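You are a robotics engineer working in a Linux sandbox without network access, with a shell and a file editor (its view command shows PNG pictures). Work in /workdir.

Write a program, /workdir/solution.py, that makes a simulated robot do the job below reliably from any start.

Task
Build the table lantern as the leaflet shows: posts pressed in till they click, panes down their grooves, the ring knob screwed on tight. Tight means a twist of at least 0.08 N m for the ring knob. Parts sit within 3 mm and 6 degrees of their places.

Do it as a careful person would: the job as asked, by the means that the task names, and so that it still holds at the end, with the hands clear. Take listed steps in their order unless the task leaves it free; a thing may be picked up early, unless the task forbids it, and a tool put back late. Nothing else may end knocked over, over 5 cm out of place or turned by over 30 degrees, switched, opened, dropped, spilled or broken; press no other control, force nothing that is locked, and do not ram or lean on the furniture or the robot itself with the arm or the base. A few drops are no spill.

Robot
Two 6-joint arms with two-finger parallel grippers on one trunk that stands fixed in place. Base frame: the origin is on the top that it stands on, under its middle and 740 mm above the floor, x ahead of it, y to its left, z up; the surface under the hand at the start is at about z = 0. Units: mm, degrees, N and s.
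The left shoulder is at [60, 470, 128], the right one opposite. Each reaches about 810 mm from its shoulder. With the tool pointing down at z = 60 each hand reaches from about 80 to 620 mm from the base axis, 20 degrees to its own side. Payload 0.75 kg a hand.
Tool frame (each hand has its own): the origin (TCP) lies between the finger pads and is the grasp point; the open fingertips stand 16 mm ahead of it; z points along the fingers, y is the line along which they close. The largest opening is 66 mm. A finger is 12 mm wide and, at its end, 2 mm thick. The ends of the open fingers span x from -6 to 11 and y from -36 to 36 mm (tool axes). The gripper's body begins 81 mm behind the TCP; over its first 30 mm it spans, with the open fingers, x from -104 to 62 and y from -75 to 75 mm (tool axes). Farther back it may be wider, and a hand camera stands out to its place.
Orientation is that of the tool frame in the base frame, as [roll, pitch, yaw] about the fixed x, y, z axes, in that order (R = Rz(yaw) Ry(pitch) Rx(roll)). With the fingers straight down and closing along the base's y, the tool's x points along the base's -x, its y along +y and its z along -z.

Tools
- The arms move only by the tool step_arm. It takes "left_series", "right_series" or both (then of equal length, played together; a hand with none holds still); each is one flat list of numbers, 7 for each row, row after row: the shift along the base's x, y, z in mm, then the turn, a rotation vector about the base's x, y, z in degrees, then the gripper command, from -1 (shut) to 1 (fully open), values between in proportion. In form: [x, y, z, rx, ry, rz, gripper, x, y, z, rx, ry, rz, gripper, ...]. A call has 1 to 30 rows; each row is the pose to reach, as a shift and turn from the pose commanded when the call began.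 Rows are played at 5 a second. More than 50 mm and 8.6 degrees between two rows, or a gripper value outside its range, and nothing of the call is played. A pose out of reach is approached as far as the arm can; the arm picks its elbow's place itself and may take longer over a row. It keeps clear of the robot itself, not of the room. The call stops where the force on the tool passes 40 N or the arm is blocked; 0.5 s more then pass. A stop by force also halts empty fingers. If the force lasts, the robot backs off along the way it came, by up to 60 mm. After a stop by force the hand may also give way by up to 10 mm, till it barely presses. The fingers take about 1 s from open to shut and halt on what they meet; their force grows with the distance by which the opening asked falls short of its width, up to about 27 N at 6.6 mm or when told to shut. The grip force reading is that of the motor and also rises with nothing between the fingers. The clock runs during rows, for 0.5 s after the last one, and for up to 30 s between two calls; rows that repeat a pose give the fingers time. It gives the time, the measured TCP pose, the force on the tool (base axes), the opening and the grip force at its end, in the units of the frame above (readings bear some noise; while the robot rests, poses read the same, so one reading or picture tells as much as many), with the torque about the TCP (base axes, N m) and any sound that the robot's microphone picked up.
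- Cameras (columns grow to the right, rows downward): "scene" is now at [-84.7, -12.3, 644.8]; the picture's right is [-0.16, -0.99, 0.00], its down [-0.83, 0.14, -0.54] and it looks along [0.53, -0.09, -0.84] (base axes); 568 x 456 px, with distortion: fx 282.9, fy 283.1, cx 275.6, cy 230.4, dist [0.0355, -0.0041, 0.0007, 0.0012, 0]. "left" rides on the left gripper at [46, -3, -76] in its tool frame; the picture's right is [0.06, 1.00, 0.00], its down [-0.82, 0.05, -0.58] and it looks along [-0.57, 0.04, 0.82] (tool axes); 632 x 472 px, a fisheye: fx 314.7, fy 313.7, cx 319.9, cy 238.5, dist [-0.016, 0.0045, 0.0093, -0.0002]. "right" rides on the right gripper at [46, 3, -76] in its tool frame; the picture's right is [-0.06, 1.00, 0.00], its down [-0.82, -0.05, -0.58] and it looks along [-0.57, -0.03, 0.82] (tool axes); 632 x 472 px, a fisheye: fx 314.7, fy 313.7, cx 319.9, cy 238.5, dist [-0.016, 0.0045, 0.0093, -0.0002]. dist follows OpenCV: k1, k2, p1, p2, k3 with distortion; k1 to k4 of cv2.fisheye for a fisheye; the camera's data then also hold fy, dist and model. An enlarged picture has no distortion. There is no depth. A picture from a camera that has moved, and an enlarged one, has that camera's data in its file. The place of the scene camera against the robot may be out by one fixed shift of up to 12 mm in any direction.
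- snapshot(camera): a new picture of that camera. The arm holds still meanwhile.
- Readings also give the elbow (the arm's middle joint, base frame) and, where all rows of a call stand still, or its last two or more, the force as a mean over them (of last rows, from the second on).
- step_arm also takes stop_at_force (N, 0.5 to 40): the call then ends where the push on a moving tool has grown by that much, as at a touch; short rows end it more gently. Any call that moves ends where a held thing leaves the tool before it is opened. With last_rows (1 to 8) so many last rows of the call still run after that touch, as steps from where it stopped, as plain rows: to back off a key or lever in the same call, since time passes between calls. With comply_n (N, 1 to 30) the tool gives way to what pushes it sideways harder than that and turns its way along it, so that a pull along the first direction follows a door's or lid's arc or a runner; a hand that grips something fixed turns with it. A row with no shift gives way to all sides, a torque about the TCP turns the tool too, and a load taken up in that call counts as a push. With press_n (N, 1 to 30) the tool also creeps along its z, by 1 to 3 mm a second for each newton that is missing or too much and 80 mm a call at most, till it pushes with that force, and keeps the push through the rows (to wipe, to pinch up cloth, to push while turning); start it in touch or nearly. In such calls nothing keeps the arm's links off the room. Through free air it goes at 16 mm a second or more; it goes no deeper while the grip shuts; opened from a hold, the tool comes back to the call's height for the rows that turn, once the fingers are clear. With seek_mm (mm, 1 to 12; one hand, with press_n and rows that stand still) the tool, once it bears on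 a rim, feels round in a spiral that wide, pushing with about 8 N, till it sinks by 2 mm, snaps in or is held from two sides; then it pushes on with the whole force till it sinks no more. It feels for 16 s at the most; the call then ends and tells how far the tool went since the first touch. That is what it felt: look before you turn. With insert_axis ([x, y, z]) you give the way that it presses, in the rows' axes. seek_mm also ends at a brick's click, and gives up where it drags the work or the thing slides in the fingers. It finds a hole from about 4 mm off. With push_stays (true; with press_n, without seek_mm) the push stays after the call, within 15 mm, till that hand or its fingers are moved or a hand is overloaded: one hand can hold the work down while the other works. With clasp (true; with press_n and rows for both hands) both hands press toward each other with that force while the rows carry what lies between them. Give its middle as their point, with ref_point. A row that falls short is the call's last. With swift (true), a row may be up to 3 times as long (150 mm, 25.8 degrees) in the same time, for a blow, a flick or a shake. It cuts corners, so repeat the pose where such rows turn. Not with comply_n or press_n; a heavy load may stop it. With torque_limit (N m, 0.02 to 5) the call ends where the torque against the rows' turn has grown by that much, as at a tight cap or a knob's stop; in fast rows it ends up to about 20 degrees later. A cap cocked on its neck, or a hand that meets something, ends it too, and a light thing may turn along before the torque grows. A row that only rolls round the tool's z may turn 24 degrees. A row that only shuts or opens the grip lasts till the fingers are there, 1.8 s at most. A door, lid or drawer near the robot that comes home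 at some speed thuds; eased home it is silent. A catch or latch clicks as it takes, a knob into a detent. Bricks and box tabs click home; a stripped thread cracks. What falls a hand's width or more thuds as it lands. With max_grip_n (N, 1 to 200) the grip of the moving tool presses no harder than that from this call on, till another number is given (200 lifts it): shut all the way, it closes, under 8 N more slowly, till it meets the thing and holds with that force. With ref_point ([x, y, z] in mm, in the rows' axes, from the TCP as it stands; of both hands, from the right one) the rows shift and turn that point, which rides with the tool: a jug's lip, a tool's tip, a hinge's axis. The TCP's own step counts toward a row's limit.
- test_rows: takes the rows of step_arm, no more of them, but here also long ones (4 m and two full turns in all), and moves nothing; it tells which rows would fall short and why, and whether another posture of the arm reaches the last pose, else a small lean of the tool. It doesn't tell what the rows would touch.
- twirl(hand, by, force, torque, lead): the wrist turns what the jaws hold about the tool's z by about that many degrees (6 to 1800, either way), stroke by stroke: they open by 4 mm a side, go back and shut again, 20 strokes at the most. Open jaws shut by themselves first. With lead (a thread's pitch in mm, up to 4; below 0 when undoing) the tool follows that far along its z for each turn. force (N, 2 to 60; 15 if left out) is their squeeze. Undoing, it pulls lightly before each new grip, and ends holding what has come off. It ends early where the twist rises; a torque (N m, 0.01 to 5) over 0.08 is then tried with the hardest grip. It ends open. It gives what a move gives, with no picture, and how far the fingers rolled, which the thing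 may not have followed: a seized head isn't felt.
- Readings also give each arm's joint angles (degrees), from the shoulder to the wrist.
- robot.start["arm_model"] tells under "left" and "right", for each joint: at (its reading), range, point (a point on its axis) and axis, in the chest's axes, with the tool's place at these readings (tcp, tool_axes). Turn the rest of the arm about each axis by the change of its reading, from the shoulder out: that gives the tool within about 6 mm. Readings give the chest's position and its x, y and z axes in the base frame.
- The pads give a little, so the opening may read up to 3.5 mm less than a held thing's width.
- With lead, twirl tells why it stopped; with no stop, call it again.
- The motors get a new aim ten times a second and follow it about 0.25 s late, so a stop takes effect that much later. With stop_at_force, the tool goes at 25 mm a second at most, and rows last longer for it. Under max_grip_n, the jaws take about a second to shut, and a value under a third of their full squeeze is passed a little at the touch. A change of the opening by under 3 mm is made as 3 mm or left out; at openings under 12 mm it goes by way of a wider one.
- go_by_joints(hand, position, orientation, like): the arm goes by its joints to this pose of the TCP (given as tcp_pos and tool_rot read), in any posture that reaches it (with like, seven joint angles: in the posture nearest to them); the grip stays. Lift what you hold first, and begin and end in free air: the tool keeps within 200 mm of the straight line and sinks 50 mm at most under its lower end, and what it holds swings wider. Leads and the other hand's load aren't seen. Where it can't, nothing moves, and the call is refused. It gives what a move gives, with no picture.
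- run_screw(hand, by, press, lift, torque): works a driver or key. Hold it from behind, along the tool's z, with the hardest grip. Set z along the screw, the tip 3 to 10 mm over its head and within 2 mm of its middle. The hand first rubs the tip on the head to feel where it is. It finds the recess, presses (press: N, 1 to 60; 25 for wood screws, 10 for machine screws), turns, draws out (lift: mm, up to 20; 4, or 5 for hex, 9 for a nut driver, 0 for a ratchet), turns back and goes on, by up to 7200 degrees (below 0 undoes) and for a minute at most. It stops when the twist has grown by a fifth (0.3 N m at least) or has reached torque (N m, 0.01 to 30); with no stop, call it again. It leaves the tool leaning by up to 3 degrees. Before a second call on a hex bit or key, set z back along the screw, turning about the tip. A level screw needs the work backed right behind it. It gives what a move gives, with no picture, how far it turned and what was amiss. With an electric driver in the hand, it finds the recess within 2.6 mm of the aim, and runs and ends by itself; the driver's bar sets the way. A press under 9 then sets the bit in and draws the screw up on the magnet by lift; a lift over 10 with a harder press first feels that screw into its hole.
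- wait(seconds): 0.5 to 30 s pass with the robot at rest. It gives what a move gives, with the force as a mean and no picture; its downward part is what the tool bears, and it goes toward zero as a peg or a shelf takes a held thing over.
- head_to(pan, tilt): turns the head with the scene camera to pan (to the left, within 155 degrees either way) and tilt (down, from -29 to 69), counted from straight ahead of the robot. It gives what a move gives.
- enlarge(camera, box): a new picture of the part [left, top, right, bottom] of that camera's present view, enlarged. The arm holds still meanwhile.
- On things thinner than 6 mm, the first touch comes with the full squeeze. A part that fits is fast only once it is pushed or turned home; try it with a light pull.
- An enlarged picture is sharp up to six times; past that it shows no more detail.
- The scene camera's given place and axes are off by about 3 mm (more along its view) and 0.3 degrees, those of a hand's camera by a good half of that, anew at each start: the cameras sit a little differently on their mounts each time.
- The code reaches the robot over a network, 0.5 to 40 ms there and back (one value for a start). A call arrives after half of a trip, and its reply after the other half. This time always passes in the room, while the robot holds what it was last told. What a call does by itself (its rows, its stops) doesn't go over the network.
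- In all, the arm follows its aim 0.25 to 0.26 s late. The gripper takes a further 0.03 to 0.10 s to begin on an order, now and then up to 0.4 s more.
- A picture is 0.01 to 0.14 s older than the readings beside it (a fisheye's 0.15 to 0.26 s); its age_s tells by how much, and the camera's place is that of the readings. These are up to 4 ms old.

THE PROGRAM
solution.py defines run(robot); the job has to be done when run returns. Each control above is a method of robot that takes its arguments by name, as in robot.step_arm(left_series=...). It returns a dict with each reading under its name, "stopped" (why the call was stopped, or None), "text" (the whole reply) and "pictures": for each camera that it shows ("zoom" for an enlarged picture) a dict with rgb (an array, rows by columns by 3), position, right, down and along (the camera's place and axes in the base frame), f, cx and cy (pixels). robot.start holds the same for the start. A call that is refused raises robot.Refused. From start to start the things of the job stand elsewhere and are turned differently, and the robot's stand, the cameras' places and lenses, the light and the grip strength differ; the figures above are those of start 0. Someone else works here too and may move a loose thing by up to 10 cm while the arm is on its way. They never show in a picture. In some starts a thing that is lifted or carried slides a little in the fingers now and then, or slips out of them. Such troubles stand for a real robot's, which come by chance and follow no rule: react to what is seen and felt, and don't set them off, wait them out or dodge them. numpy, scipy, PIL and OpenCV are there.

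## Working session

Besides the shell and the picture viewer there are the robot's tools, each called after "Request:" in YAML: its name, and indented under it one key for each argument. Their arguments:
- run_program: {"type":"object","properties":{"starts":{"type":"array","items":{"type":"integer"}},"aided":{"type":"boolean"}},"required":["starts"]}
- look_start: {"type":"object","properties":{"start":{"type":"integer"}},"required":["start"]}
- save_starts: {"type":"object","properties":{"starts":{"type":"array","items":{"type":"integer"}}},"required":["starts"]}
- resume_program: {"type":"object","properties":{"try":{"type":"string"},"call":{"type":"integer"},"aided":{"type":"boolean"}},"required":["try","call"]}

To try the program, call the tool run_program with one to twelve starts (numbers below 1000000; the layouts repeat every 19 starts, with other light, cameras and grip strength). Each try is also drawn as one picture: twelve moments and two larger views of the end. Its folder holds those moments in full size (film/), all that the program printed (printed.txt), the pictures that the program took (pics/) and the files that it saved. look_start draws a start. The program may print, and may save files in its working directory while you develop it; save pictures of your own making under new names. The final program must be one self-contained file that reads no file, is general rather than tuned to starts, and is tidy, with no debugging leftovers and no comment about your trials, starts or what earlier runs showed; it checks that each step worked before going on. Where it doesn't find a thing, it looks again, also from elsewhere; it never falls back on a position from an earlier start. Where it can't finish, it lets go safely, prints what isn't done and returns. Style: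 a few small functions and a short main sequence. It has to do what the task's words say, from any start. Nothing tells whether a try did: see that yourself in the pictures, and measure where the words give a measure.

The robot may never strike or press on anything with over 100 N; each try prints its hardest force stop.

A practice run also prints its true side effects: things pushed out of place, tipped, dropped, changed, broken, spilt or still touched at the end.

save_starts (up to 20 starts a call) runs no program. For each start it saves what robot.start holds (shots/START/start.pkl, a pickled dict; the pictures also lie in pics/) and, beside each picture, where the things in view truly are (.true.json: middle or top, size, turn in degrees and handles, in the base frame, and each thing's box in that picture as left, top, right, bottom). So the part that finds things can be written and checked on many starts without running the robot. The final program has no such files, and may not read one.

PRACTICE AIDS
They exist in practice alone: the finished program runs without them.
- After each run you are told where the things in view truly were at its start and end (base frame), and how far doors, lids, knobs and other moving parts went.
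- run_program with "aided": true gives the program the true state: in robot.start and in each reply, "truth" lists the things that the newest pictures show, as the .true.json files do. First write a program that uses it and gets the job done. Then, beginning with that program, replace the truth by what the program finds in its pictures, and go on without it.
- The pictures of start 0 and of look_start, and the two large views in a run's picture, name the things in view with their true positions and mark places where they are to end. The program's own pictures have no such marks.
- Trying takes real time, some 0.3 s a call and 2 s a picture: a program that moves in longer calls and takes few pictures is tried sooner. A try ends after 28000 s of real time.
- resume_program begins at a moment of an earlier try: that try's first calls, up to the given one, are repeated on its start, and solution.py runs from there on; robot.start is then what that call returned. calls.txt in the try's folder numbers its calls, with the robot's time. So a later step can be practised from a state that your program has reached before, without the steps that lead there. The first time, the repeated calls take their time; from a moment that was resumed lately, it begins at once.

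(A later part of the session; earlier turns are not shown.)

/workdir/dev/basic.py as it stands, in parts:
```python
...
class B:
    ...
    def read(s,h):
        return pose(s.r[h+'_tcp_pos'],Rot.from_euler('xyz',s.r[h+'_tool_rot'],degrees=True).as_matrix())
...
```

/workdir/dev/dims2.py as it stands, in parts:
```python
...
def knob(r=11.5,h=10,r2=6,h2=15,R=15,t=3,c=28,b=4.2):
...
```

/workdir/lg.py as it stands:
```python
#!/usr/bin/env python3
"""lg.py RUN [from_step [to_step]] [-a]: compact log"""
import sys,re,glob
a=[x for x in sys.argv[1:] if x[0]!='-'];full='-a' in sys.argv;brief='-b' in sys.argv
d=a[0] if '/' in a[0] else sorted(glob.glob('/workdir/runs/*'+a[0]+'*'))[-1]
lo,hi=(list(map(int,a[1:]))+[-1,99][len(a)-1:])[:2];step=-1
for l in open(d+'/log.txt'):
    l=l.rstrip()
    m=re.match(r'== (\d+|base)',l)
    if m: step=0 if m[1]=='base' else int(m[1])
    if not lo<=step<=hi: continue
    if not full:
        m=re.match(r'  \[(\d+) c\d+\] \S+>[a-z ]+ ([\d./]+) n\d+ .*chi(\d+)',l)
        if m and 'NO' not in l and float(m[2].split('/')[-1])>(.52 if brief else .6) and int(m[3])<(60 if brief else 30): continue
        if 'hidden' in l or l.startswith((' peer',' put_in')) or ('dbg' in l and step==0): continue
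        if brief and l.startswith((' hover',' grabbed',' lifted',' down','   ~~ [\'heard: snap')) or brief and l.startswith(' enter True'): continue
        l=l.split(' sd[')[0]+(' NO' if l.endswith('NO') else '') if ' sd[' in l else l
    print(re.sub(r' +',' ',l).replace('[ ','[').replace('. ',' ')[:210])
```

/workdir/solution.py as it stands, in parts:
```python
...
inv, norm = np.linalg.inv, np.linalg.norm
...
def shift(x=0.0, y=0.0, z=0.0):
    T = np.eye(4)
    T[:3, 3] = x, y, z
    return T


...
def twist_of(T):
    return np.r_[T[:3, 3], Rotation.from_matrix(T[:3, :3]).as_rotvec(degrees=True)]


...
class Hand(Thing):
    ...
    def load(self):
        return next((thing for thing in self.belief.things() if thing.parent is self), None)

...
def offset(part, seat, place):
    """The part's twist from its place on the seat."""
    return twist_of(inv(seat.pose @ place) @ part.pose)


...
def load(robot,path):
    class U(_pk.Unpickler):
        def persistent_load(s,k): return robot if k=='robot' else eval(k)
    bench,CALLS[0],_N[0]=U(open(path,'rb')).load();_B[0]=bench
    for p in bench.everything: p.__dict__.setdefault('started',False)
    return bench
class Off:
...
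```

Request:
run_program:
  starts: [1,2,4,7,9,10,14,18]

```text
start 1: the program ran to its end; ended at 1558 s after 956 calls; force stops 0; side effects: none; picture: runs/028_start1/film.png
truly, at the start (base frame, mm): cast lantern base middle [218.0, 14.0, 17.0], turned -43.0 degrees; snowflake pane middle [320.0, 331.0, 64.0], turned -7.0 degrees; snowflake pane middle [314.0, 282.0, 64.0], turned -7.0 degrees; snowflake pane middle [307.0, 232.0, 64.0], turned -7.0 degrees; snowflake pane middle [301.0, 183.0, 64.0], turned -7.0 degrees; beeswax candle middle [422.0, -267.0, 35.0], turned 101.0 degrees; top frame middle [245.0, -374.0, 6.0], turned 4.0 degrees; lantern roof middle [253.0, -183.0, 38.0], turned -93.0 degrees; corner post middle [165.0, 371.0, 76.0], turned -113.0 degrees; corner post middle [146.0, 325.0, 76.0], turned -113.0 degrees; corner post middle [127.0, 279.0, 76.0], turned -113.0 degrees; corner post middle [107.0, 233.0, 76.0], turned -113.0 degrees; ring knob middle [107.0, -148.0, 8.0], turned 148.0 degrees; pane board middle [310.0, 255.0, 13.0], turned -97.0 degrees; lantern leaflet middle [520.0, 34.0, 133.0], turned -86.0 degrees; post board middle [136.0, 302.0, 11.0], turned -113.0 degrees
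truly, at the end (base frame, mm): cast lantern base middle [251.0, 48.0, 17.0], turned -11.0 degrees; snowflake pane middle [202.0, 58.0, 81.0], turned -101.0 degrees; snowflake pane middle [242.0, 0.0, 81.0], turned -11.0 degrees; snowflake pane middle [301.0, 38.0, 81.0], turned -101.0 degrees; snowflake pane middle [260.0, 97.0, 81.0], turned -11.0 degrees; beeswax candle middle [251.0, 48.0, 59.0], turned 179.0 degrees; top frame middle [251.0, 48.0, 145.0], turned -101.0 degrees; lantern roof middle [251.0, 48.0, 181.0], turned -102.0 degrees; corner post middle [310.0, 88.0, 79.0], turned -101.0 degrees; corner post middle [193.0, 9.0, 79.0], turned -101.0 degrees; corner post middle [291.0, -10.0, 79.0], turned -101.0 degrees; corner post middle [211.0, 107.0, 79.0], turned -101.0 degrees; ring knob middle [251.0, 48.0, 232.0], turned 93.0 degrees
Trouble: the pane does not enter
Trouble: the pane does not enter
Trouble: the pane does not enter
Trouble: the pane does not sit in its place
Trouble: no hand can bring the ring knob to its place
Trouble: no hand can bring the ring knob to its place
Trouble: the fingers have missed the ring knob
END c956 t1558 r2921 step 12

start 2: the program ran to its end; ended at 1060 s after 672 calls; force stops 0; side effects: none; picture: runs/028_start2/film.png
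truly, at the start (base frame, mm): cast lantern base middle [285.0, 95.0, 17.0], turned -136.0 degrees; snowflake pane middle [322.0, 419.0, 64.0], turned -4.0 degrees; snowflake pane middle [318.0, 369.0, 64.0], turned -4.0 degrees; snowflake pane middle [315.0, 319.0, 64.0], turned -4.0 degrees; snowflake pane middle [311.0, 269.0, 64.0], turned -4.0 degrees; beeswax candle middle [78.0, -316.0, 35.0], turned -105.0 degrees; top frame middle [156.0, -90.0, 6.0], turned 102.0 degrees; lantern roof middle [324.0, -94.0, 38.0], turned 125.0 degrees; corner post middle [60.0, 256.0, 76.0], turned -111.0 degrees; corner post middle [42.0, 209.0, 76.0], turned -111.0 degrees; corner post middle [24.0, 163.0, 76.0], turned -111.0 degrees; corner post middle [6.0, 116.0, 76.0], turned -111.0 degrees; ring knob middle [290.0, -221.0, 8.0], turned -143.0 degrees; lantern leaflet middle [525.0, 41.0, 133.0], turned -89.0 degrees; pane board middle [316.0, 342.0, 13.0], turned -94.0 degrees; post board middle [33.0, 186.0, 11.0], turned -111.0 degrees
truly, at the end (base frame, mm): cast lantern base middle [286.0, 95.0, 17.0], turned -137.0 degrees; snowflake pane middle [251.0, 132.0, 81.0], turned -136.0 degrees; snowflake pane middle [250.0, 60.0, 81.0], turned -47.0 degrees; snowflake pane middle [320.0, 59.0, 81.0], turned -137.0 degrees; snowflake pane middle [323.0, 129.0, 81.0], turned -46.0 degrees; beeswax candle middle [286.0, 96.0, 59.0], turned 149.0 degrees; top frame middle [286.0, 95.0, 145.0], turned 133.0 degrees; lantern roof middle [286.0, 95.0, 181.0], turned 132.0 degrees; corner post middle [284.0, 25.0, 79.0], turned -46.0 degrees; corner post middle [357.0, 93.0, 79.0], turned -46.0 degrees; corner post middle [215.0, 97.0, 79.0], turned -46.0 degrees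; corner post middle [288.0, 166.0, 79.0], turned -46.0 degrees; ring knob middle [286.0, 95.0, 232.0], turned 98.0 degrees; lantern leaflet middle [525.0, 41.0, 133.0], turned -89.0 degrees; pane board middle [316.0, 342.0, 13.0], turned -94.0 degrees; post board middle [33.0, 186.0, 11.0], turned -111.0 degrees
Trouble: the candle does not enter
Trouble: the fingers have missed the ring knob
END c672 t1060 r2118 step 12

start 4: the program ran to its end; ended at 1182 s after 674 calls; force stops 0; side effects: none; picture: runs/028_start4/film.png
truly, at the start (base frame, mm): cast lantern base middle [157.0, 11.0, 17.0], turned -2.0 degrees; snowflake pane middle [257.0, 394.0, 64.0], turned -3.0 degrees; snowflake pane middle [255.0, 344.0, 64.0], turned -3.0 degrees; snowflake pane middle [253.0, 294.0, 64.0], turned -3.0 degrees; snowflake pane middle [251.0, 244.0, 64.0], turned -3.0 degrees; beeswax candle middle [98.0, -161.0, 35.0], turned -22.0 degrees; top frame middle [253.0, -344.0, 6.0], turned 158.0 degrees; lantern roof middle [228.0, -175.0, 38.0], turned -99.0 degrees; corner post middle [70.0, 316.0, 76.0], turned -100.0 degrees; corner post middle [62.0, 266.0, 76.0], turned -100.0 degrees; corner post middle [53.0, 217.0, 76.0], turned -100.0 degrees; corner post middle [45.0, 168.0, 76.0], turned -100.0 degrees; ring knob middle [291.0, 91.0, 8.0], turned -7.0 degrees; lantern leaflet middle [450.0, -57.0, 133.0], turned -91.0 degrees; pane board middle [254.0, 317.0, 13.0], turned -93.0 degrees; post board middle [58.0, 242.0, 11.0], turned -100.0 degrees
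truly, at the end (base frame, mm): cast lantern base middle [197.0, 139.0, 17.0], turned -1.0 degrees; snowflake pane middle [247.0, 138.0, 81.0], turned -91.0 degrees; snowflake pane middle [197.0, 88.0, 81.0], turned 0.0 degrees; snowflake pane middle [147.0, 139.0, 81.0], turned -91.0 degrees; snowflake pane middle [198.0, 188.0, 81.0], turned -1.0 degrees; beeswax candle middle [197.0, 139.0, 59.0], turned -58.0 degrees; top frame middle [197.0, 138.0, 145.0], turned 89.0 degrees; lantern roof middle [197.0, 138.0, 181.0], turned -92.0 degrees; corner post middle [246.0, 88.0, 79.0], turned -91.0 degrees; corner post middle [146.0, 89.0, 79.0], turned -91.0 degrees; corner post middle [247.0, 188.0, 79.0], turned -90.0 degrees; corner post middle [147.0, 189.0, 79.0], turned -90.0 degrees; ring knob middle [197.0, 138.0, 232.0], turned -89.0 degrees; post board middle [57.0, 242.0, 11.0], turned -100.0 degrees; pane board middle [254.0, 317.0, 13.0], turned -92.0 degrees; lantern leaflet middle [450.0, -57.0, 133.0], turned -91.0 degrees
Trouble: there is no place for the lantern that the hands reach
Trouble: there is no place for the lantern that the hands reach
Trouble: there is no place for the lantern that the hands reach
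Trouble: the fingers have missed the base
Trouble: the roof is not where it was expected
END c674 t1182 r2302 step 12

start 7: the program ran to its end; ended at 1126 s after 655 calls; force stops 0; side effects: none; picture: runs/028_start7/film.png
truly, at the start (base frame, mm): cast lantern base middle [291.0, 15.0, 17.0], turned -20.0 degrees; snowflake pane middle [394.0, 297.0, 64.0], turned 1.0 degrees; snowflake pane middle [394.0, 247.0, 64.0], turned 1.0 degrees; snowflake pane middle [395.0, 197.0, 64.0], turned 1.0 degrees; snowflake pane middle [395.0, 147.0, 64.0], turned 1.0 degrees; beeswax candle middle [194.0, -277.0, 35.0], turned 60.0 degrees; top frame middle [238.0, -168.0, 6.0], turned -93.0 degrees; lantern roof middle [451.0, -326.0, 38.0], turned -107.0 degrees; corner post middle [138.0, 249.0, 76.0], turned -100.0 degrees; corner post middle [129.0, 200.0, 76.0], turned -100.0 degrees; corner post middle [121.0, 150.0, 76.0], turned -100.0 degrees; corner post middle [112.0, 101.0, 76.0], turned -100.0 degrees; ring knob middle [8.0, -264.0, 8.0], turned -42.0 degrees; pane board middle [395.0, 220.0, 13.0], turned -89.0 degrees; lantern leaflet middle [572.0, 24.0, 133.0], turned -91.0 degrees; post board middle [125.0, 175.0, 11.0], turned -100.0 degrees
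truly, at the end (base frame, mm): cast lantern base middle [272.0, 44.0, 17.0], turned -21.0 degrees; snowflake pane middle [226.0, 61.0, 81.0], turned -110.0 degrees; snowflake pane middle [254.0, -3.0, 81.0], turned -21.0 degrees; snowflake pane middle [319.0, 26.0, 81.0], turned -111.0 degrees; snowflake pane middle [290.0, 90.0, 81.0], turned -20.0 degrees; beeswax candle middle [272.0, 43.0, 59.0], turned -48.0 degrees; top frame middle [272.0, 44.0, 145.0], turned 159.0 degrees; lantern roof middle [272.0, 44.0, 181.0], turned -22.0 degrees; corner post middle [301.0, -21.0, 79.0], turned -110.0 degrees; corner post middle [336.0, 73.0, 79.0], turned -21.0 degrees; corner post middle [207.0, 14.0, 79.0], turned -110.0 degrees; corner post middle [242.0, 108.0, 79.0], turned -21.0 degrees; ring knob middle [272.0, 44.0, 232.0], turned 96.0 degrees
Trouble: the right arm was stopped in row 4 (right hand): the held thing left the tool; the commanded pose is now the measured one
Trouble: the fingers have missed the ring knob
END c655 t1126 r2154 step 12

start 9: the program ran to its end; ended at 604 s after 317 calls; force stops 0; side effects: none; picture: runs/028_start9/film.png
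truly, at the start (base frame, mm): cast lantern base middle [357.0, -45.0, 17.0], turned 167.0 degrees; snowflake pane middle [414.0, 229.0, 64.0], turned 1.0 degrees; snowflake pane middle [415.0, 179.0, 64.0], turned 1.0 degrees; snowflake pane middle [416.0, 129.0, 64.0], turned 1.0 degrees; snowflake pane middle [417.0, 79.0, 64.0], turned 1.0 degrees; beeswax candle middle [207.0, -402.0, 35.0], turned 114.0 degrees; top frame middle [293.0, -206.0, 6.0], turned -95.0 degrees; lantern roof middle [446.0, -255.0, 38.0], turned -94.0 degrees; corner post middle [157.0, 243.0, 76.0], turned -71.0 degrees; corner post middle [173.0, 196.0, 76.0], turned -71.0 degrees; corner post middle [189.0, 149.0, 76.0], turned -71.0 degrees; corner post middle [205.0, 101.0, 76.0], turned -71.0 degrees; ring knob middle [139.0, -209.0, 8.0], turned -95.0 degrees; pane board middle [415.0, 152.0, 13.0], turned -89.0 degrees; post board middle [181.0, 172.0, 11.0], turned -71.0 degrees; lantern leaflet middle [629.0, -113.0, 133.0], turned -90.0 degrees
truly, at the end (base frame, mm): cast lantern base middle [283.0, -34.0, 17.0], turned -180.0 degrees; snowflake pane middle [414.0, 229.0, 64.0], turned 1.0 degrees; snowflake pane middle [415.0, 179.0, 64.0], turned 1.0 degrees; snowflake pane middle [416.0, 129.0, 64.0], turned 1.0 degrees; snowflake pane middle [417.0, 79.0, 64.0], turned 1.0 degrees; beeswax candle middle [282.0, -34.0, 59.0], turned 54.0 degrees; top frame middle [293.0, -206.0, 6.0], turned -95.0 degrees; lantern roof middle [446.0, -255.0, 38.0], turned -94.0 degrees; corner post middle [233.0, -84.0, 79.0], turned -90.0 degrees; corner post middle [327.0, 54.0, 31.0], turned -90.0 degrees; corner post middle [333.0, 16.0, 79.0], turned -90.0 degrees; corner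 post middle [333.0, -84.0, 79.0], turned -90.0 degrees; ring knob middle [139.0, -209.0, 8.0], turned -95.0 degrees
Trouble: the left arm was stopped in row 11 (left hand): the held thing left the tool; the commanded pose is now the measured one
Trouble: the post does not enter
Trouble: no hand can bring the post to its place
Trouble: no hand can bring the post to its place
Trouble: no hand can bring the post to its place
Trouble: no hand can bring the post to its place
Trouble: no hand can bring the post to its place
Not done: post, pane, pane, pane, pane, top frame, roof, ring knob
END c317 t604 r1335 step 5

start 10: the program ran to its end; ended at 1151 s after 693 calls; force stops 0; side effects: none; picture: runs/028_start10/film.png
truly, at the start (base frame, mm): cast lantern base middle [215.0, -37.0, 17.0], turned 12.0 degrees; snowflake pane middle [308.0, 251.0, 64.0], turned -9.0 degrees; snowflake pane middle [299.0, 201.0, 64.0], turned -9.0 degrees; snowflake pane middle [291.0, 152.0, 64.0], turned -9.0 degrees; snowflake pane middle [283.0, 103.0, 64.0], turned -9.0 degrees; beeswax candle middle [222.0, -386.0, 35.0], turned -31.0 degrees; top frame middle [155.0, -259.0, 6.0], turned 15.0 degrees; lantern roof middle [338.0, -228.0, 38.0], turned -96.0 degrees; corner post middle [109.0, 236.0, 76.0], turned -77.0 degrees; corner post middle [120.0, 187.0, 76.0], turned -77.0 degrees; corner post middle [132.0, 138.0, 76.0], turned -77.0 degrees; corner post middle [144.0, 90.0, 76.0], turned -77.0 degrees; ring knob middle [348.0, -470.0, 8.0], turned -30.0 degrees; lantern leaflet middle [521.0, -30.0, 133.0], turned -90.0 degrees; pane board middle [295.0, 175.0, 13.0], turned -99.0 degrees; post board middle [126.0, 163.0, 11.0],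 turned -77.0 degrees
truly, at the end (base frame, mm): cast lantern base middle [237.0, -22.0, 17.0], turned -1.0 degrees; snowflake pane middle [238.0, 28.0, 81.0], turned -1.0 degrees; snowflake pane middle [187.0, -20.0, 81.0], turned -91.0 degrees; snowflake pane middle [236.0, -72.0, 81.0], turned 179.0 degrees; snowflake pane middle [287.0, -23.0, 81.0], turned -91.0 degrees; beeswax candle middle [236.0, -22.0, 59.0], turned -11.0 degrees; top frame middle [237.0, -22.0, 145.0], turned -92.0 degrees; lantern roof middle [236.0, -22.0, 181.0], turned -92.0 degrees; corner post middle [286.0, -72.0, 79.0], turned -1.0 degrees; corner post middle [186.0, -71.0, 79.0], turned -1.0 degrees; corner post middle [287.0, 27.0, 79.0], turned -1.0 degrees; corner post middle [187.0, 29.0, 79.0], turned -91.0 degrees; ring knob middle [236.0, -22.0, 232.0], turned -134.0 degrees; pane board middle [295.0, 175.0, 13.0], turned -99.0 degrees; post board middle [126.0, 163.0, 11.0], turned -77.0 degrees; lantern leaflet middle [521.0, -30.0, 133.0], turned -90.0 degrees
Trouble: the candle is not where it was expected
END c693 t1151 r2178 step 12

start 14: the program ran to its end; ended at 1030 s after 547 calls; force stops 0; side effects: none; picture: runs/028_start14/film.png
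truly, at the start (base frame, mm): cast lantern base middle [375.0, 17.0, 17.0], turned 2.0 degrees; snowflake pane middle [425.0, 336.0, 64.0], turned -3.0 degrees; snowflake pane middle [422.0, 286.0, 64.0], turned -3.0 degrees; snowflake pane middle [419.0, 236.0, 64.0], turned -3.0 degrees; snowflake pane middle [417.0, 186.0, 64.0], turned -3.0 degrees; beeswax candle middle [245.0, -219.0, 35.0], turned 177.0 degrees; top frame middle [376.0, -181.0, 6.0], turned -9.0 degrees; lantern roof middle [369.0, -397.0, 38.0], turned 21.0 degrees; corner post middle [201.0, 178.0, 76.0], turned -113.0 degrees; corner post middle [181.0, 132.0, 76.0], turned -113.0 degrees; corner post middle [162.0, 86.0, 76.0], turned -113.0 degrees; corner post middle [142.0, 40.0, 76.0], turned -113.0 degrees; ring knob middle [61.0, -145.0, 8.0], turned 47.0 degrees; pane board middle [421.0, 260.0, 13.0], turned -93.0 degrees; post board middle [172.0, 109.0, 11.0], turned -113.0 degrees; lantern leaflet middle [627.0, -77.0, 133.0], turned -90.0 degrees
truly, at the end (base frame, mm): cast lantern base middle [273.0, -27.0, 17.0], turned -21.0 degrees; snowflake pane middle [290.0, 19.0, 81.0], turned -21.0 degrees; snowflake pane middle [226.0, -10.0, 81.0], turned -111.0 degrees; snowflake pane middle [255.0, -73.0, 81.0], turned -21.0 degrees; snowflake pane middle [245.0, 513.0, 2.0], turned 4.0 degrees; beeswax candle middle [272.0, -28.0, 59.0], turned -173.0 degrees; top frame middle [376.0, -181.0, 6.0], turned -9.0 degrees; lantern roof middle [369.0, -397.0, 38.0], turned 21.0 degrees; corner post middle [302.0, -92.0, 79.0], turned -111.0 degrees; corner post middle [208.0, -56.0, 79.0], turned -111.0 degrees; corner post middle [337.0, 2.0, 79.0], turned -21.0 degrees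; corner post middle [244.0, 37.0, 79.0], turned -21.0 degrees; ring knob middle [61.0, -145.0, 8.0], turned 47.0 degrees; post board middle [170.0, 111.0, 11.0], turned -113.0 degrees; lantern leaflet middle [627.0, -77.0, 133.0], turned -90.0 degrees; pane board middle [421.0, 260.0, 13.0], turned -93.0 degrees
Trouble: the pane does not enter
Trouble: the pane does not enter
Trouble: the left arm was stopped in row 24 (left hand): the held thing left the tool; the commanded pose is now the measured one
Trouble: the fingers have missed the pane
Trouble: the fingers have missed the pane
Not done: pane, top frame, roof, ring knob
END c547 t1030 r1928 step 9

start 18: the program ran to its end; ended at 1036 s after 600 calls; force stops 0; side effects: none; picture: runs/028_start18/film.png
truly, at the start (base frame, mm): cast lantern base middle [287.0, -36.0, 17.0], turned -116.0 degrees; snowflake pane middle [389.0, 288.0, 64.0], turned 12.0 degrees; snowflake pane middle [399.0, 239.0, 64.0], turned 12.0 degrees; snowflake pane middle [409.0, 190.0, 64.0], turned 12.0 degrees; snowflake pane middle [420.0, 141.0, 64.0], turned 12.0 degrees; beeswax candle middle [244.0, -462.0, 20.0], turned -78.0 degrees; top frame middle [287.0, -247.0, 6.0], turned 179.0 degrees; lantern roof middle [453.0, -297.0, 38.0], turned 107.0 degrees; corner post middle [208.0, 316.0, 76.0], turned -84.0 degrees; corner post middle [213.0, 267.0, 76.0], turned -84.0 degrees; corner post middle [218.0, 217.0, 76.0], turned -84.0 degrees; corner post middle [223.0, 167.0, 76.0], turned -84.0 degrees; ring knob middle [239.0, -408.0, 8.0], turned 141.0 degrees; pane board middle [405.0, 213.0, 13.0], turned -78.0 degrees; post board middle [216.0, 242.0, 11.0], turned -84.0 degrees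; lantern leaflet middle [624.0, 6.0, 133.0], turned -91.0 degrees
truly, at the end (base frame, mm): cast lantern base middle [276.0, 41.0, 17.0], turned -103.0 degrees; snowflake pane middle [227.0, 51.0, 81.0], turned -103.0 degrees; snowflake pane middle [265.0, -8.0, 81.0], turned -13.0 degrees; snowflake pane middle [324.0, 29.0, 81.0], turned -103.0 degrees; snowflake pane middle [288.0, 89.0, 81.0], turned -13.0 degrees; beeswax candle middle [276.0, 41.0, 59.0], turned 98.0 degrees; top frame middle [276.0, 41.0, 145.0], turned 76.0 degrees; lantern roof middle [276.0, 41.0, 181.0], turned 166.0 degrees; corner post middle [239.0, 101.0, 79.0], turned -12.0 degrees; corner post middle [216.0, 3.0, 79.0], turned -13.0 degrees; corner post middle [313.0, -19.0, 79.0], turned -103.0 degrees; corner post middle [336.0, 78.0, 79.0], turned -13.0 degrees; ring knob middle [276.0, 41.0, 232.0], turned 97.0 degrees
END c600 t1036 r1964 step 12
```

```bash
cd /workdir && ./lg.py 028_start18 12 | cut -c1-200 | awk '/screw/{n++; if(n%4!=0 && n<100) next} {print}'; ./lg.py 028_start2 12 | grep -v screw | cut -c1-200
```

```text
== 12 ring knob c371 t765 r1441
 way 12.9 [('right', [-0.0, 13.0, 33.0, 70.0, 70.0, -69.0]), ('left', [-0.0, 0.0, 34.0, 0.0, 180.0, 0.0])]
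 grabbed gap 32.1 hold err [0.2 0 1.2 -0 0.1 0 ] grip 31.7
 lifted 32.1 [-0.3, 0.2, -2.0] [0.03, -0.05, -0.03] c380 t789 r1463
 grabbed gap 5.1 hold err [0.8 0 0.7 -0 -0.2 0 ] grip 30.8
 [175 c396] left>ring knob 0.82 n143 d[-1.8 -0.9 0.8 -3.2 -0 0.3] chi56
 hover [0.5 -0.1 14.1 0.2 0.7 -0 ] q [-61.9 29.5 41.8 -2.4 109.2 -159.7]
 hover [1 -0.1 13.9 0 0.6 -0.2] q [-61.8 29.6 41.7 -2.7 109.4 -159.2]
 enter True [-0.7 -0.6 6.3 0.2 -0.2 0.2] [-0.7, 1.1, 2.2] [0.05, -0.03, -0.03]
 down [-0.7 -0.6 6.3 0.2 -0.2 0.2] [-0.7, 1.1, 2.2] [0.05, -0.03, -0.03] 4.8
 dbg screw 80 4.8 [0.09, 0.01, 0.03] [0.9, -1.5, -0.2] [-0.2 0.9 5.8 0.6 3.7]
 dbg screw 160 4.8 [0.09, 0.01, 0.04] [0.9, -2.3, 4.4] [0.8 1.6 5.8 0.7 7.3]
 dbg screw 240 4.8 [0.03, 0.02, 0.06] [-0.6, 0.1, 2.8] [1.6 0.2 5.8 -0.2 -6.4]
 dbg screw 320 4.8 [0.08, 0.01, 0.06] [1.6, -2.2, 6.1] [0.5 -0.9 5.7 0.2 -2.1]
 [182 c424] left>roof 0.87 n891 d[1.4 0.3 -0.2 0 -0.5 2.5] chi45
 dbg screw 400 4.8 [-0.03, 0.0, 0.06] [0.3, 1.2, 0.6] [1 -0.3 4.7 -1.3 0.8]
 dbg screw 480 4.5 [0.09, 0.04, 0.04] [1.0, -2.3, 5.3] [1.3 -0.5 4.3 -1 0.6]
 dbg screw 560 4.5 [-0.05, -0.03, 0.05] [0.0, 0.5, 0.4] [0.8 -0.6 3.5 0.8 -0.8]
 dbg screw 640 4.2 [-0.03, -0.07, 0.05] [-0.3, 0.4, 0.1] [1.8 0.2 3.4 -1.1 0.2]
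 [186 c455] left>roof 0.84 n910 d[0.9 -0.1 -0.1 0 -0.1 3.4] chi104
 dbg screw 720 4.8 [-0.14, -0.08, 0.07] [-0.9, 1.4, 0.0] [0.9 0.1 3.2 -0.1 0.2]
 dbg screw 800 4.8 [0.04, -0.03, 0.0] [-0.4, -0.4, 1.0] [1.5 -0.4 3 0.2 -0.3]
 dbg screw 880 4.8 [-0.04, -0.06, 0.04] [0.7, 0.7, -0.5] [1.1 -0.7 2.7 0.2 -0.3]
 [188 c472] left>roof 0.85 n859 d[-0.3 0.8 -0.2 0.2 -0.2 1.9] chi34
 dbg screw 960 4.8 [0.01, 0.06, 0.02] [0.1, 1.1, 1.4] [-0.8 -0.2 2.8 1.1 -0.1]
 dbg screw 1040 4.8 [-0.04, -0.05, 0.01] [-1.2, 1.5, -1.0] [-0.4 1.1 3.1 0.8 0.2]
 dbg screw 1120 4.5 [0.03, 0.0, 0.04] [-0.1, -1.5, 0.1] [-0.1 0.8 3.2 0.9 0 ]
 dbg screw 1200 4.5 [0.04, -0.03, 0.02] [0.5, 0.4, 1.5] [-0.2 0.4 3 -0.8 -0.2]
 dbg screw 1280 4.5 [0.03, 0.07, 0.05] [-1.3, 1.6, -0.4] [-0.1 -1.2 2.4 -0.6 0.3]
 dbg screw 1360 4.5 [-0.08, -0.02, 0.05] [-1.1, 2.8, 0.2] [-0.9 -0 2.2 0.8 -0.3]
 dbg screw 1440 4.8 [0.09, 0.05, 0.02] [-0.7, 1.9, 0.2] [0.5 -0.3 1.6 -0.2 0.3]
 dbg screw 1520 4.8 [0.06, 0.04, 0.05] [-1.0, 1.5, 2.9] [-1.1 -0.8 1.2 0.6 -0.4]
 dbg screw 1600 4.8 [0.1, 0.01, 0.04] [-0.3, 1.9, 2.3] [-1 0.1 1.4 0.5 -0.5]
 dbg screw 1680 5.1 [-0.09, -0.02, 0.03] [-1.0, 0.6, 0.2] [0.2 -0.8 0.8 0.1 -0.5]
 dbg screw 1760 4.8 [-0.08, -0.04, 0.02] [-0.2, 0.4, -0.1] [-0.6 -0.2 0.6 0.4 -0.6]
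 [198 c552] left>roof 0.84 n862 d[-0.2 0.2 -0.1 0 -0.2 2.3] chi51
 dbg screw 1840 5.1 [-0.11, -0.1, 0.0] [-0.9, 0.9, 0.2] [0.2 0 0.1 -0.1 0.5]
 dbg screw 1920 5.1 [-0.08, -0.04, -0.01] [0.5, 2.4, 0.6] [-0.4 0.7 0.1 0.6 -1 ]
 dbg screw 2000 4.8 [0.09, 0.09, 0.05] [0.6, -1.6, 6.7] [0.3 -0.7 0 0.4 -0.8]
 dbg screw 2020 4.8 [0.05, 0.02, 0.01] [1.6, -0.5, 2.3] [-0.2 -0.8 -0 0.4 -0.8]
 dbg screw 2040 4.8 [-0.04, -0.05, 0.03] [-0.6, 1.4, 0.9] [-0.5 -0.5 -0.1 0.5 -0.7]
 dbg screw 2060 4.8 [0.02, -0.05, 0.05] [0.4, 0.2, -0.8] [-0.8 -0.2 -0.2 -0.5 0.6]
 dbg screw 2080 4.8 [-0.02, -0.09, 0.03] [0.8, -0.2, 0.2] [-0.9 0.2 -0.1 -0.5 0.5]
 dbg screw 2100 4.8 [0.0, -0.08, 0.06] [0.8, -0.4, 0.3] [-0.6 0.6 0.1 -0.6 0.4]
 dbg screw 2120 4.8 [0.01, -0.03, 0.01] [0.5, -1.9, 0.3] [-0.7 0.8 0.1 -0.6 0.4]
 dbg screw 2140 4.8 [-0.12, 0.0, 0.01] [-0.2, 0.4, 0.1] [0.2 1.1 0.2 -0.6 0.2]
 dbg screw 2160 4.8 [-0.06, -0.07, 0.08] [0.4, -0.6, -0.9] [0.4 1.1 0.1 -0.5 0.1]
 dbg screw 2180 4.8 [-0.03, -0.01, 0.08] [0.0, 0.7, -0.4] [0 -0.5 0.1 0.4 -0.5]
 dbg screw 2200 4.8 [-0.07, 0.0, 0.13] [0.2, 0.7, 0.4] [-0.6 0.1 0 0.5 -0.3]
 dbg screw 2220 6.0 [-0.28, 0.51, 0.75] [-0.8, 1.8, 0.6] [-0.3 0.9 0.2 0.5 0.2]
 [204 c597] left>roof 0.78 n882 d[-0.7 -0.2 0 -0.2 0.1 -2.4] chi78
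 [206 c598] right>roof 0.78 n877 d[-0.1 0.5 0.4 -0 0.2 -1.7] chi104
 dbg sits [0.1 -0.3 -0.1 -0.1 -0.3 12.7]
 FREE [] c598 t1023 r1955
END c600 t1036 r1964
== 12 ring knob c426 t774 r1523
 way 10.0 [('right', [0.0, 10.0, 5.0, 54.0, 54.0, -78.0]), ('left', [-0.0, 0.0, 34.0, 0.0, 180.0, 0.0])]
 grabbed gap 22.4 hold err [-0.1 -0 0.1 0 -0 -0 ] grip 28.3
 lifted 22.4 [-0.4, 0.0, -2.3] [0.01, -0.03, 0.03] c435 t799 r1548
 grabbed gap 4.8 hold err [1.1 0 -0.5 -0 0.4 0 ] grip 27.4
 [233 c451] left>ring knob 0.85 n136 d[-1.4 -1 -0.1 -2.6 0.1 -0.6] chi37
 hover [1 -0.1 15.4 -0.3 0.9 0.2] q [-57.6 15.6 63.4 -2 100.6 -159.8]
 hover [0.5 0.5 13.6 -0.2 0.7 0.1] q [-57.5 15.9 63.3 -2.4 100.7 -159.9]
 enter True [-0.8 -0.6 6.2 0.2 -0.2 0.2] [-1.6, 2.4, -0.5] [-0.04, -0.02, -0.03]
 down [-0.8 -0.6 6.2 0.2 -0.2 0.2] [-1.6, 2.4, -0.5] [-0.04, -0.02, -0.03] 4.8
 TROUBLE the fingers have missed the ring knob c561
 FREE [] c561 t950 r1867
 found base[286 98 0] post b[33 187 0] pane b[316 345 0]
== 12 ring knob c578 t962 r1892
 way 1.7 [('left', [-0.0, 0.0, 34.0, 0.0, 180.0, 0.0])]
 grabbed gap 4.8 hold err [0.7 0 0 -0 -0.3 -0 ] grip 28.3
 [271 c672] left>roof 0.81 n881 d[0.6 -0.5 -0.1 -0.2 -0 -2.2] chi55
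 dbg sits [-0.1 -0.2 -0 -0.2 -0 13.8]
 FREE [] c672 t1060 r2112
 TROUBLE no clear way for the left arm c672
END c672 t1060 r2118
```

```bash
cd /workdir && ./lg.py 028_start2 12 -a | grep -B14 -A6 'missed' | cut -c1-200; ./lg.py 028_start7 12 -a | grep -B8 -A3 'missed' | cut -c1-200;  ./lg.py 028_start1 12 -a | grep -B8 -A3 'missed' | cut -c1-200; grep -n -A3 '^561\|^ *561' runs/028_start2/calls.txt | cut -c1-300
```

```text
 dbg screw 1060 5.0 [0.04, 0.1, 0.04] [-2.1, 3.7, 0.3] [0.1 -0.9 2.8 0.5 -0.5]
 [248 c543] left>roof 0.40/0.82 n903 d[-0.8 -0.1 -0.2 0.1 0 -4.1] chi3 sd[0.2 0.2 0.4 0.2 0.2 0.2]
 [249 c543] left>ring knob 0.76 n184 d[-0.2 -0 0.7 -0.1 -0.1 4.5] chi3 sd[0.2 0.1 0.6 0.3 0.5 0.8]
 dbg screw 1080 5.0 [-0.01, -0.01, 0.05] [0.1, -0.4, 0.5] [0.5 0.1 2.7 -0.3 0.1]
 dbg screw 1100 5.0 [-0.02, -0.02, 0.04] [0.3, -0.6, 0.7] [0.6 0.1 2.7 -0.4 0.2]
 dbg screw 1120 5.0 [-0.03, -0.02, 0.03] [0.5, -1.2, 0.9] [0.7 0.1 2.6 -0.5 0.2]
 dbg screw 1140 5.0 [0.01, -0.02, 0.02] [0.2, -0.8, 0.0] [0.7 0.1 2.5 -0.7 0.4]
 dbg screw 1160 5.0 [0.02, -0.03, 0.06] [0.7, -0.7, 1.9] [0.9 0.2 2.4 -0.8 0.5]
 dbg screw 1180 5.0 [0.1, 0.0, 0.0] [0.8, -0.3, 4.8] [0.8 -0.1 2.3 0.8 -0.4]
 dbg screw 1200 5.0 [-0.11, 0.02, 0.02] [-0.1, 0.4, 0.1] [1 0.9 2.3 0.9 -0.7]
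 dbg screw 1220 5.0 [0.05, 0.01, 0.05] [0.1, -1.3, 2.8] [1 0.6 2.3 0.8 -0.5]
 dbg screw 1240 5.0 [0.05, -0.02, 0.01] [0.8, -0.5, 2.6] [1 0.6 2.3 0.7 -0.5]
 [250 c558] left>roof 0.85 n872 d[0.1 0.7 0.4 0.1 0 0.3] chi1 sd[0.2 0.2 0.4 0.2 0.2 0.2]
 [251 c558] left>ring knob 0.77 n183 d[-0.2 0 0.9 -0.1 -0.1 1.2] chi1 sd[0.2 0.1 0.6 0.3 0.5 0.9]
 TROUBLE the fingers have missed the ring knob c561
 FREE [] c561 t950 r1867
 [252 c578] scene>leaflet 0.79 n420 d[-0.1 -0.6 0 -0.3 0.1 0.1] chi3 sd[0.3 0.6 0.4 0.1 0.1 0.2]
 [253 c578] scene>base 0.64/0.66 n1306 d[0.1 -0.3 -0.5 -0.2 -0.1 0.1] chi2 sd[0.4 0.3 0.5 0.1 0.1 0.1]
 [254 c578] scene>post board 0.85 n340 d[-0.9 0 -1.3 0.3 0.2 0 ] chi9 sd[0.4 0.2 0.8 0.1 0.1 0.1]
 [255 c578] scene>pane board 0.86 n548 d[-0.1 -0.1 -0.1 -0.1 0 0.1] chi1 sd[0.4 0.5 0.6 0.1 0.1 0.2]
 [256 c578] scene>ring knob 0.72/0.72 n99 d[-0.5 0.6 -0.8 -0 0.3 0 ] chi1 sd[0.7 0.7 0.9 0.4 0.5 0.9]
 dbg screw 780 4.8 [-0.1, 0.1, 0.1] [-3.0, 2.3, 1.5] [1 0.4 3.4 -0.3 0.7]
 dbg screw 800 4.8 [-0.02, 0.14, 0.01] [-3.0, 3.0, 4.5] [0.6 0.4 3.7 -0.3 0.7]
 dbg screw 820 4.8 [0.04, 0.12, 0.08] [-3.9, 4.0, 4.9] [0.2 0.4 4.2 -0.3 0.9]
 dbg screw 840 4.9 [0.05, 0.1, 0.04] [-3.2, 2.4, 5.5] [-0.2 0.9 4.6 -0.2 1 ]
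 dbg screw 860 4.9 [0.15, 0.12, 0.03] [-2.0, 1.4, 5.8] [-0.4 1 4.7 -0.1 1.2]
 dbg screw 880 4.9 [0.19, 0.13, 0.07] [-2.0, 3.5, 4.7] [-0.4 0.9 4.7 -0.1 1.1]
 [213 c504] left>roof 0.78 n881 d[0.9 0.1 -0.2 -0.1 0.1 -3 ] chi61 sd[0.2 0.2 0.5 0.2 0.2 0.2]
 [214 c504] left>ring knob 0.73/0.74 n162 d[0.4 -0.2 -1.4 0.1 0.1 2.8] chi3 sd[0.3 0.2 0.7 0.3 0.5 1.1]
 TROUBLE the fingers have missed the ring knob c507
 FREE [] c507 t965 r1825
 [215 c521] scene>leaflet 0.77 n420 d[-0 -0.7 0.2 -0.1 0 0.1] chi1 sd[0.4 0.6 0.4 0.2 0.1 0.3]
 [216 c521] scene>base 0.61/0.61 n1240 d[0.1 -0.2 0.1 0.2 0.1 0 ] chi4 sd[0.2 0.4 0.6 0.1 0.1 0.1]
561:561 949.5 s step_arm
562-562 950.8 s step_arm
563-563 952.1 s step_arm
564-564 953.4 s step_arm
```

```bash
cd /workdir && export OMP_NUM_THREADS=1 OPENBLAS_NUM_THREADS=1 && cat > /tmp/t.py <<'E'
import glob,sys
exec(open('/workdir/solution.py').read())
for n,f in ((2,'028_start2/state_free_c561'),(7,'028_start7/state_free_c507')):
    b=load(Off(n),'/workdir/runs/'+f+'.pkl')
    for h in b.hands: print(h.name,h.gap,h.q,h.reply[h.name+'_grip_force'],offset(b.knob,b.roof,shift(z=66)), twist_of(inv(b.knob.pose)@h.pose))
E
python3 /tmp/t.py; ./lg.py 028_start1 12 | grep -v screw | cut -c1-200; ls runs/028_start1/*.pkl | grep free
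```

```text
left 1.8 [-58.3  16.3  64.5  -0.5  99.3 -24.7] 27.7 [ -0.    0.    2.1  -0.1   0.  -78.6] [   1.3    0.8   35.6    0.  -179.9    0.3]
right 66.0 [ 64.7  -2.9  84.8   5.4  68.8 -10.9] 0.2 [ -0.    0.    2.1  -0.1   0.  -78.6] [  44.6 -165.5   87.3 -129.3   92.4   34.2]
left 1.7 [-63.5  27.1  47.1  -0.4 105.6 -13.6] 25.3 [  0.    0.1   3.7  -0.    0.1 147.5] [  1.1   0.3  37.2  -0.3 179.8  -0.7]
right 65.9 [ 61.2 -14.1  95.8   7.3  69.7 -14.4] 0.1 [  0.    0.1   3.7  -0.    0.1 147.5] [  95.5 -149.5   90.1 -142.9   76.1   38. ]
== 12 ring knob c371 t765 r1441
 way 12.9 [('right', [-0.0, 13.0, 33.0, 70.0, 70.0, -69.0]), ('left', [-0.0, 0.0, 34.0, 0.0, 180.0, 0.0])]
 grabbed gap 32.1 hold err [0.2 0 1.2 -0 0.1 0 ] grip 31.7
 lifted 32.1 [-0.3, 0.2, -2.0] [0.03, -0.05, -0.03] c380 t789 r1463
 grabbed gap 5.1 hold err [0.8 0 0.7 -0 -0.2 0 ] grip 30.8
 [175 c396] left>ring knob 0.82 n143 d[-1.8 -0.9 0.8 -3.2 -0 0.3] chi56
 hover [0.5 -0.1 14.1 0.2 0.7 -0 ] q [-61.9 29.5 41.8 -2.4 109.2 -159.7]
 hover [1 -0.1 13.9 0 0.6 -0.2] q [-61.8 29.6 41.7 -2.7 109.4 -159.2]
 enter True [-0.7 -0.6 6.3 0.2 -0.2 0.2] [-0.7, 1.1, 2.2] [0.05, -0.03, -0.03]
 down [-0.7 -0.6 6.3 0.2 -0.2 0.2] [-0.7, 1.1, 2.2] [0.05, -0.03, -0.03] 4.8
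 [182 c424] left>roof 0.87 n891 d[1.4 0.3 -0.2 0 -0.5 2.5] chi45
 [186 c455] left>roof 0.84 n910 d[0.9 -0.1 -0.1 0 -0.1 3.4] chi104
 [188 c472] left>roof 0.85 n859 d[-0.3 0.8 -0.2 0.2 -0.2 1.9] chi34
 [198 c552] left>roof 0.84 n862 d[-0.2 0.2 -0.1 0 -0.2 2.3] chi51
 [204 c597] left>roof 0.78 n882 d[-0.7 -0.2 0 -0.2 0.1 -2.4] chi78
 [206 c598] right>roof 0.78 n877 d[-0.1 0.5 0.4 -0 0.2 -1.7] chi104
 dbg sits [0.1 -0.3 -0.1 -0.1 -0.3 12.7]
 FREE [] c598 t1023 r1955
END c600 t1036 r1964
runs/028_start1/state_free_c295.pkl
runs/028_start1/state_free_c360.pkl
runs/028_start1/state_free_c422.pkl
runs/028_start1/state_free_c474.pkl
runs/028_start1/state_free_c613.pkl
runs/028_start1/state_free_c625.pkl
runs/028_start1/state_free_c767.pkl
runs/028_start1/state_free_c955.pkl
```

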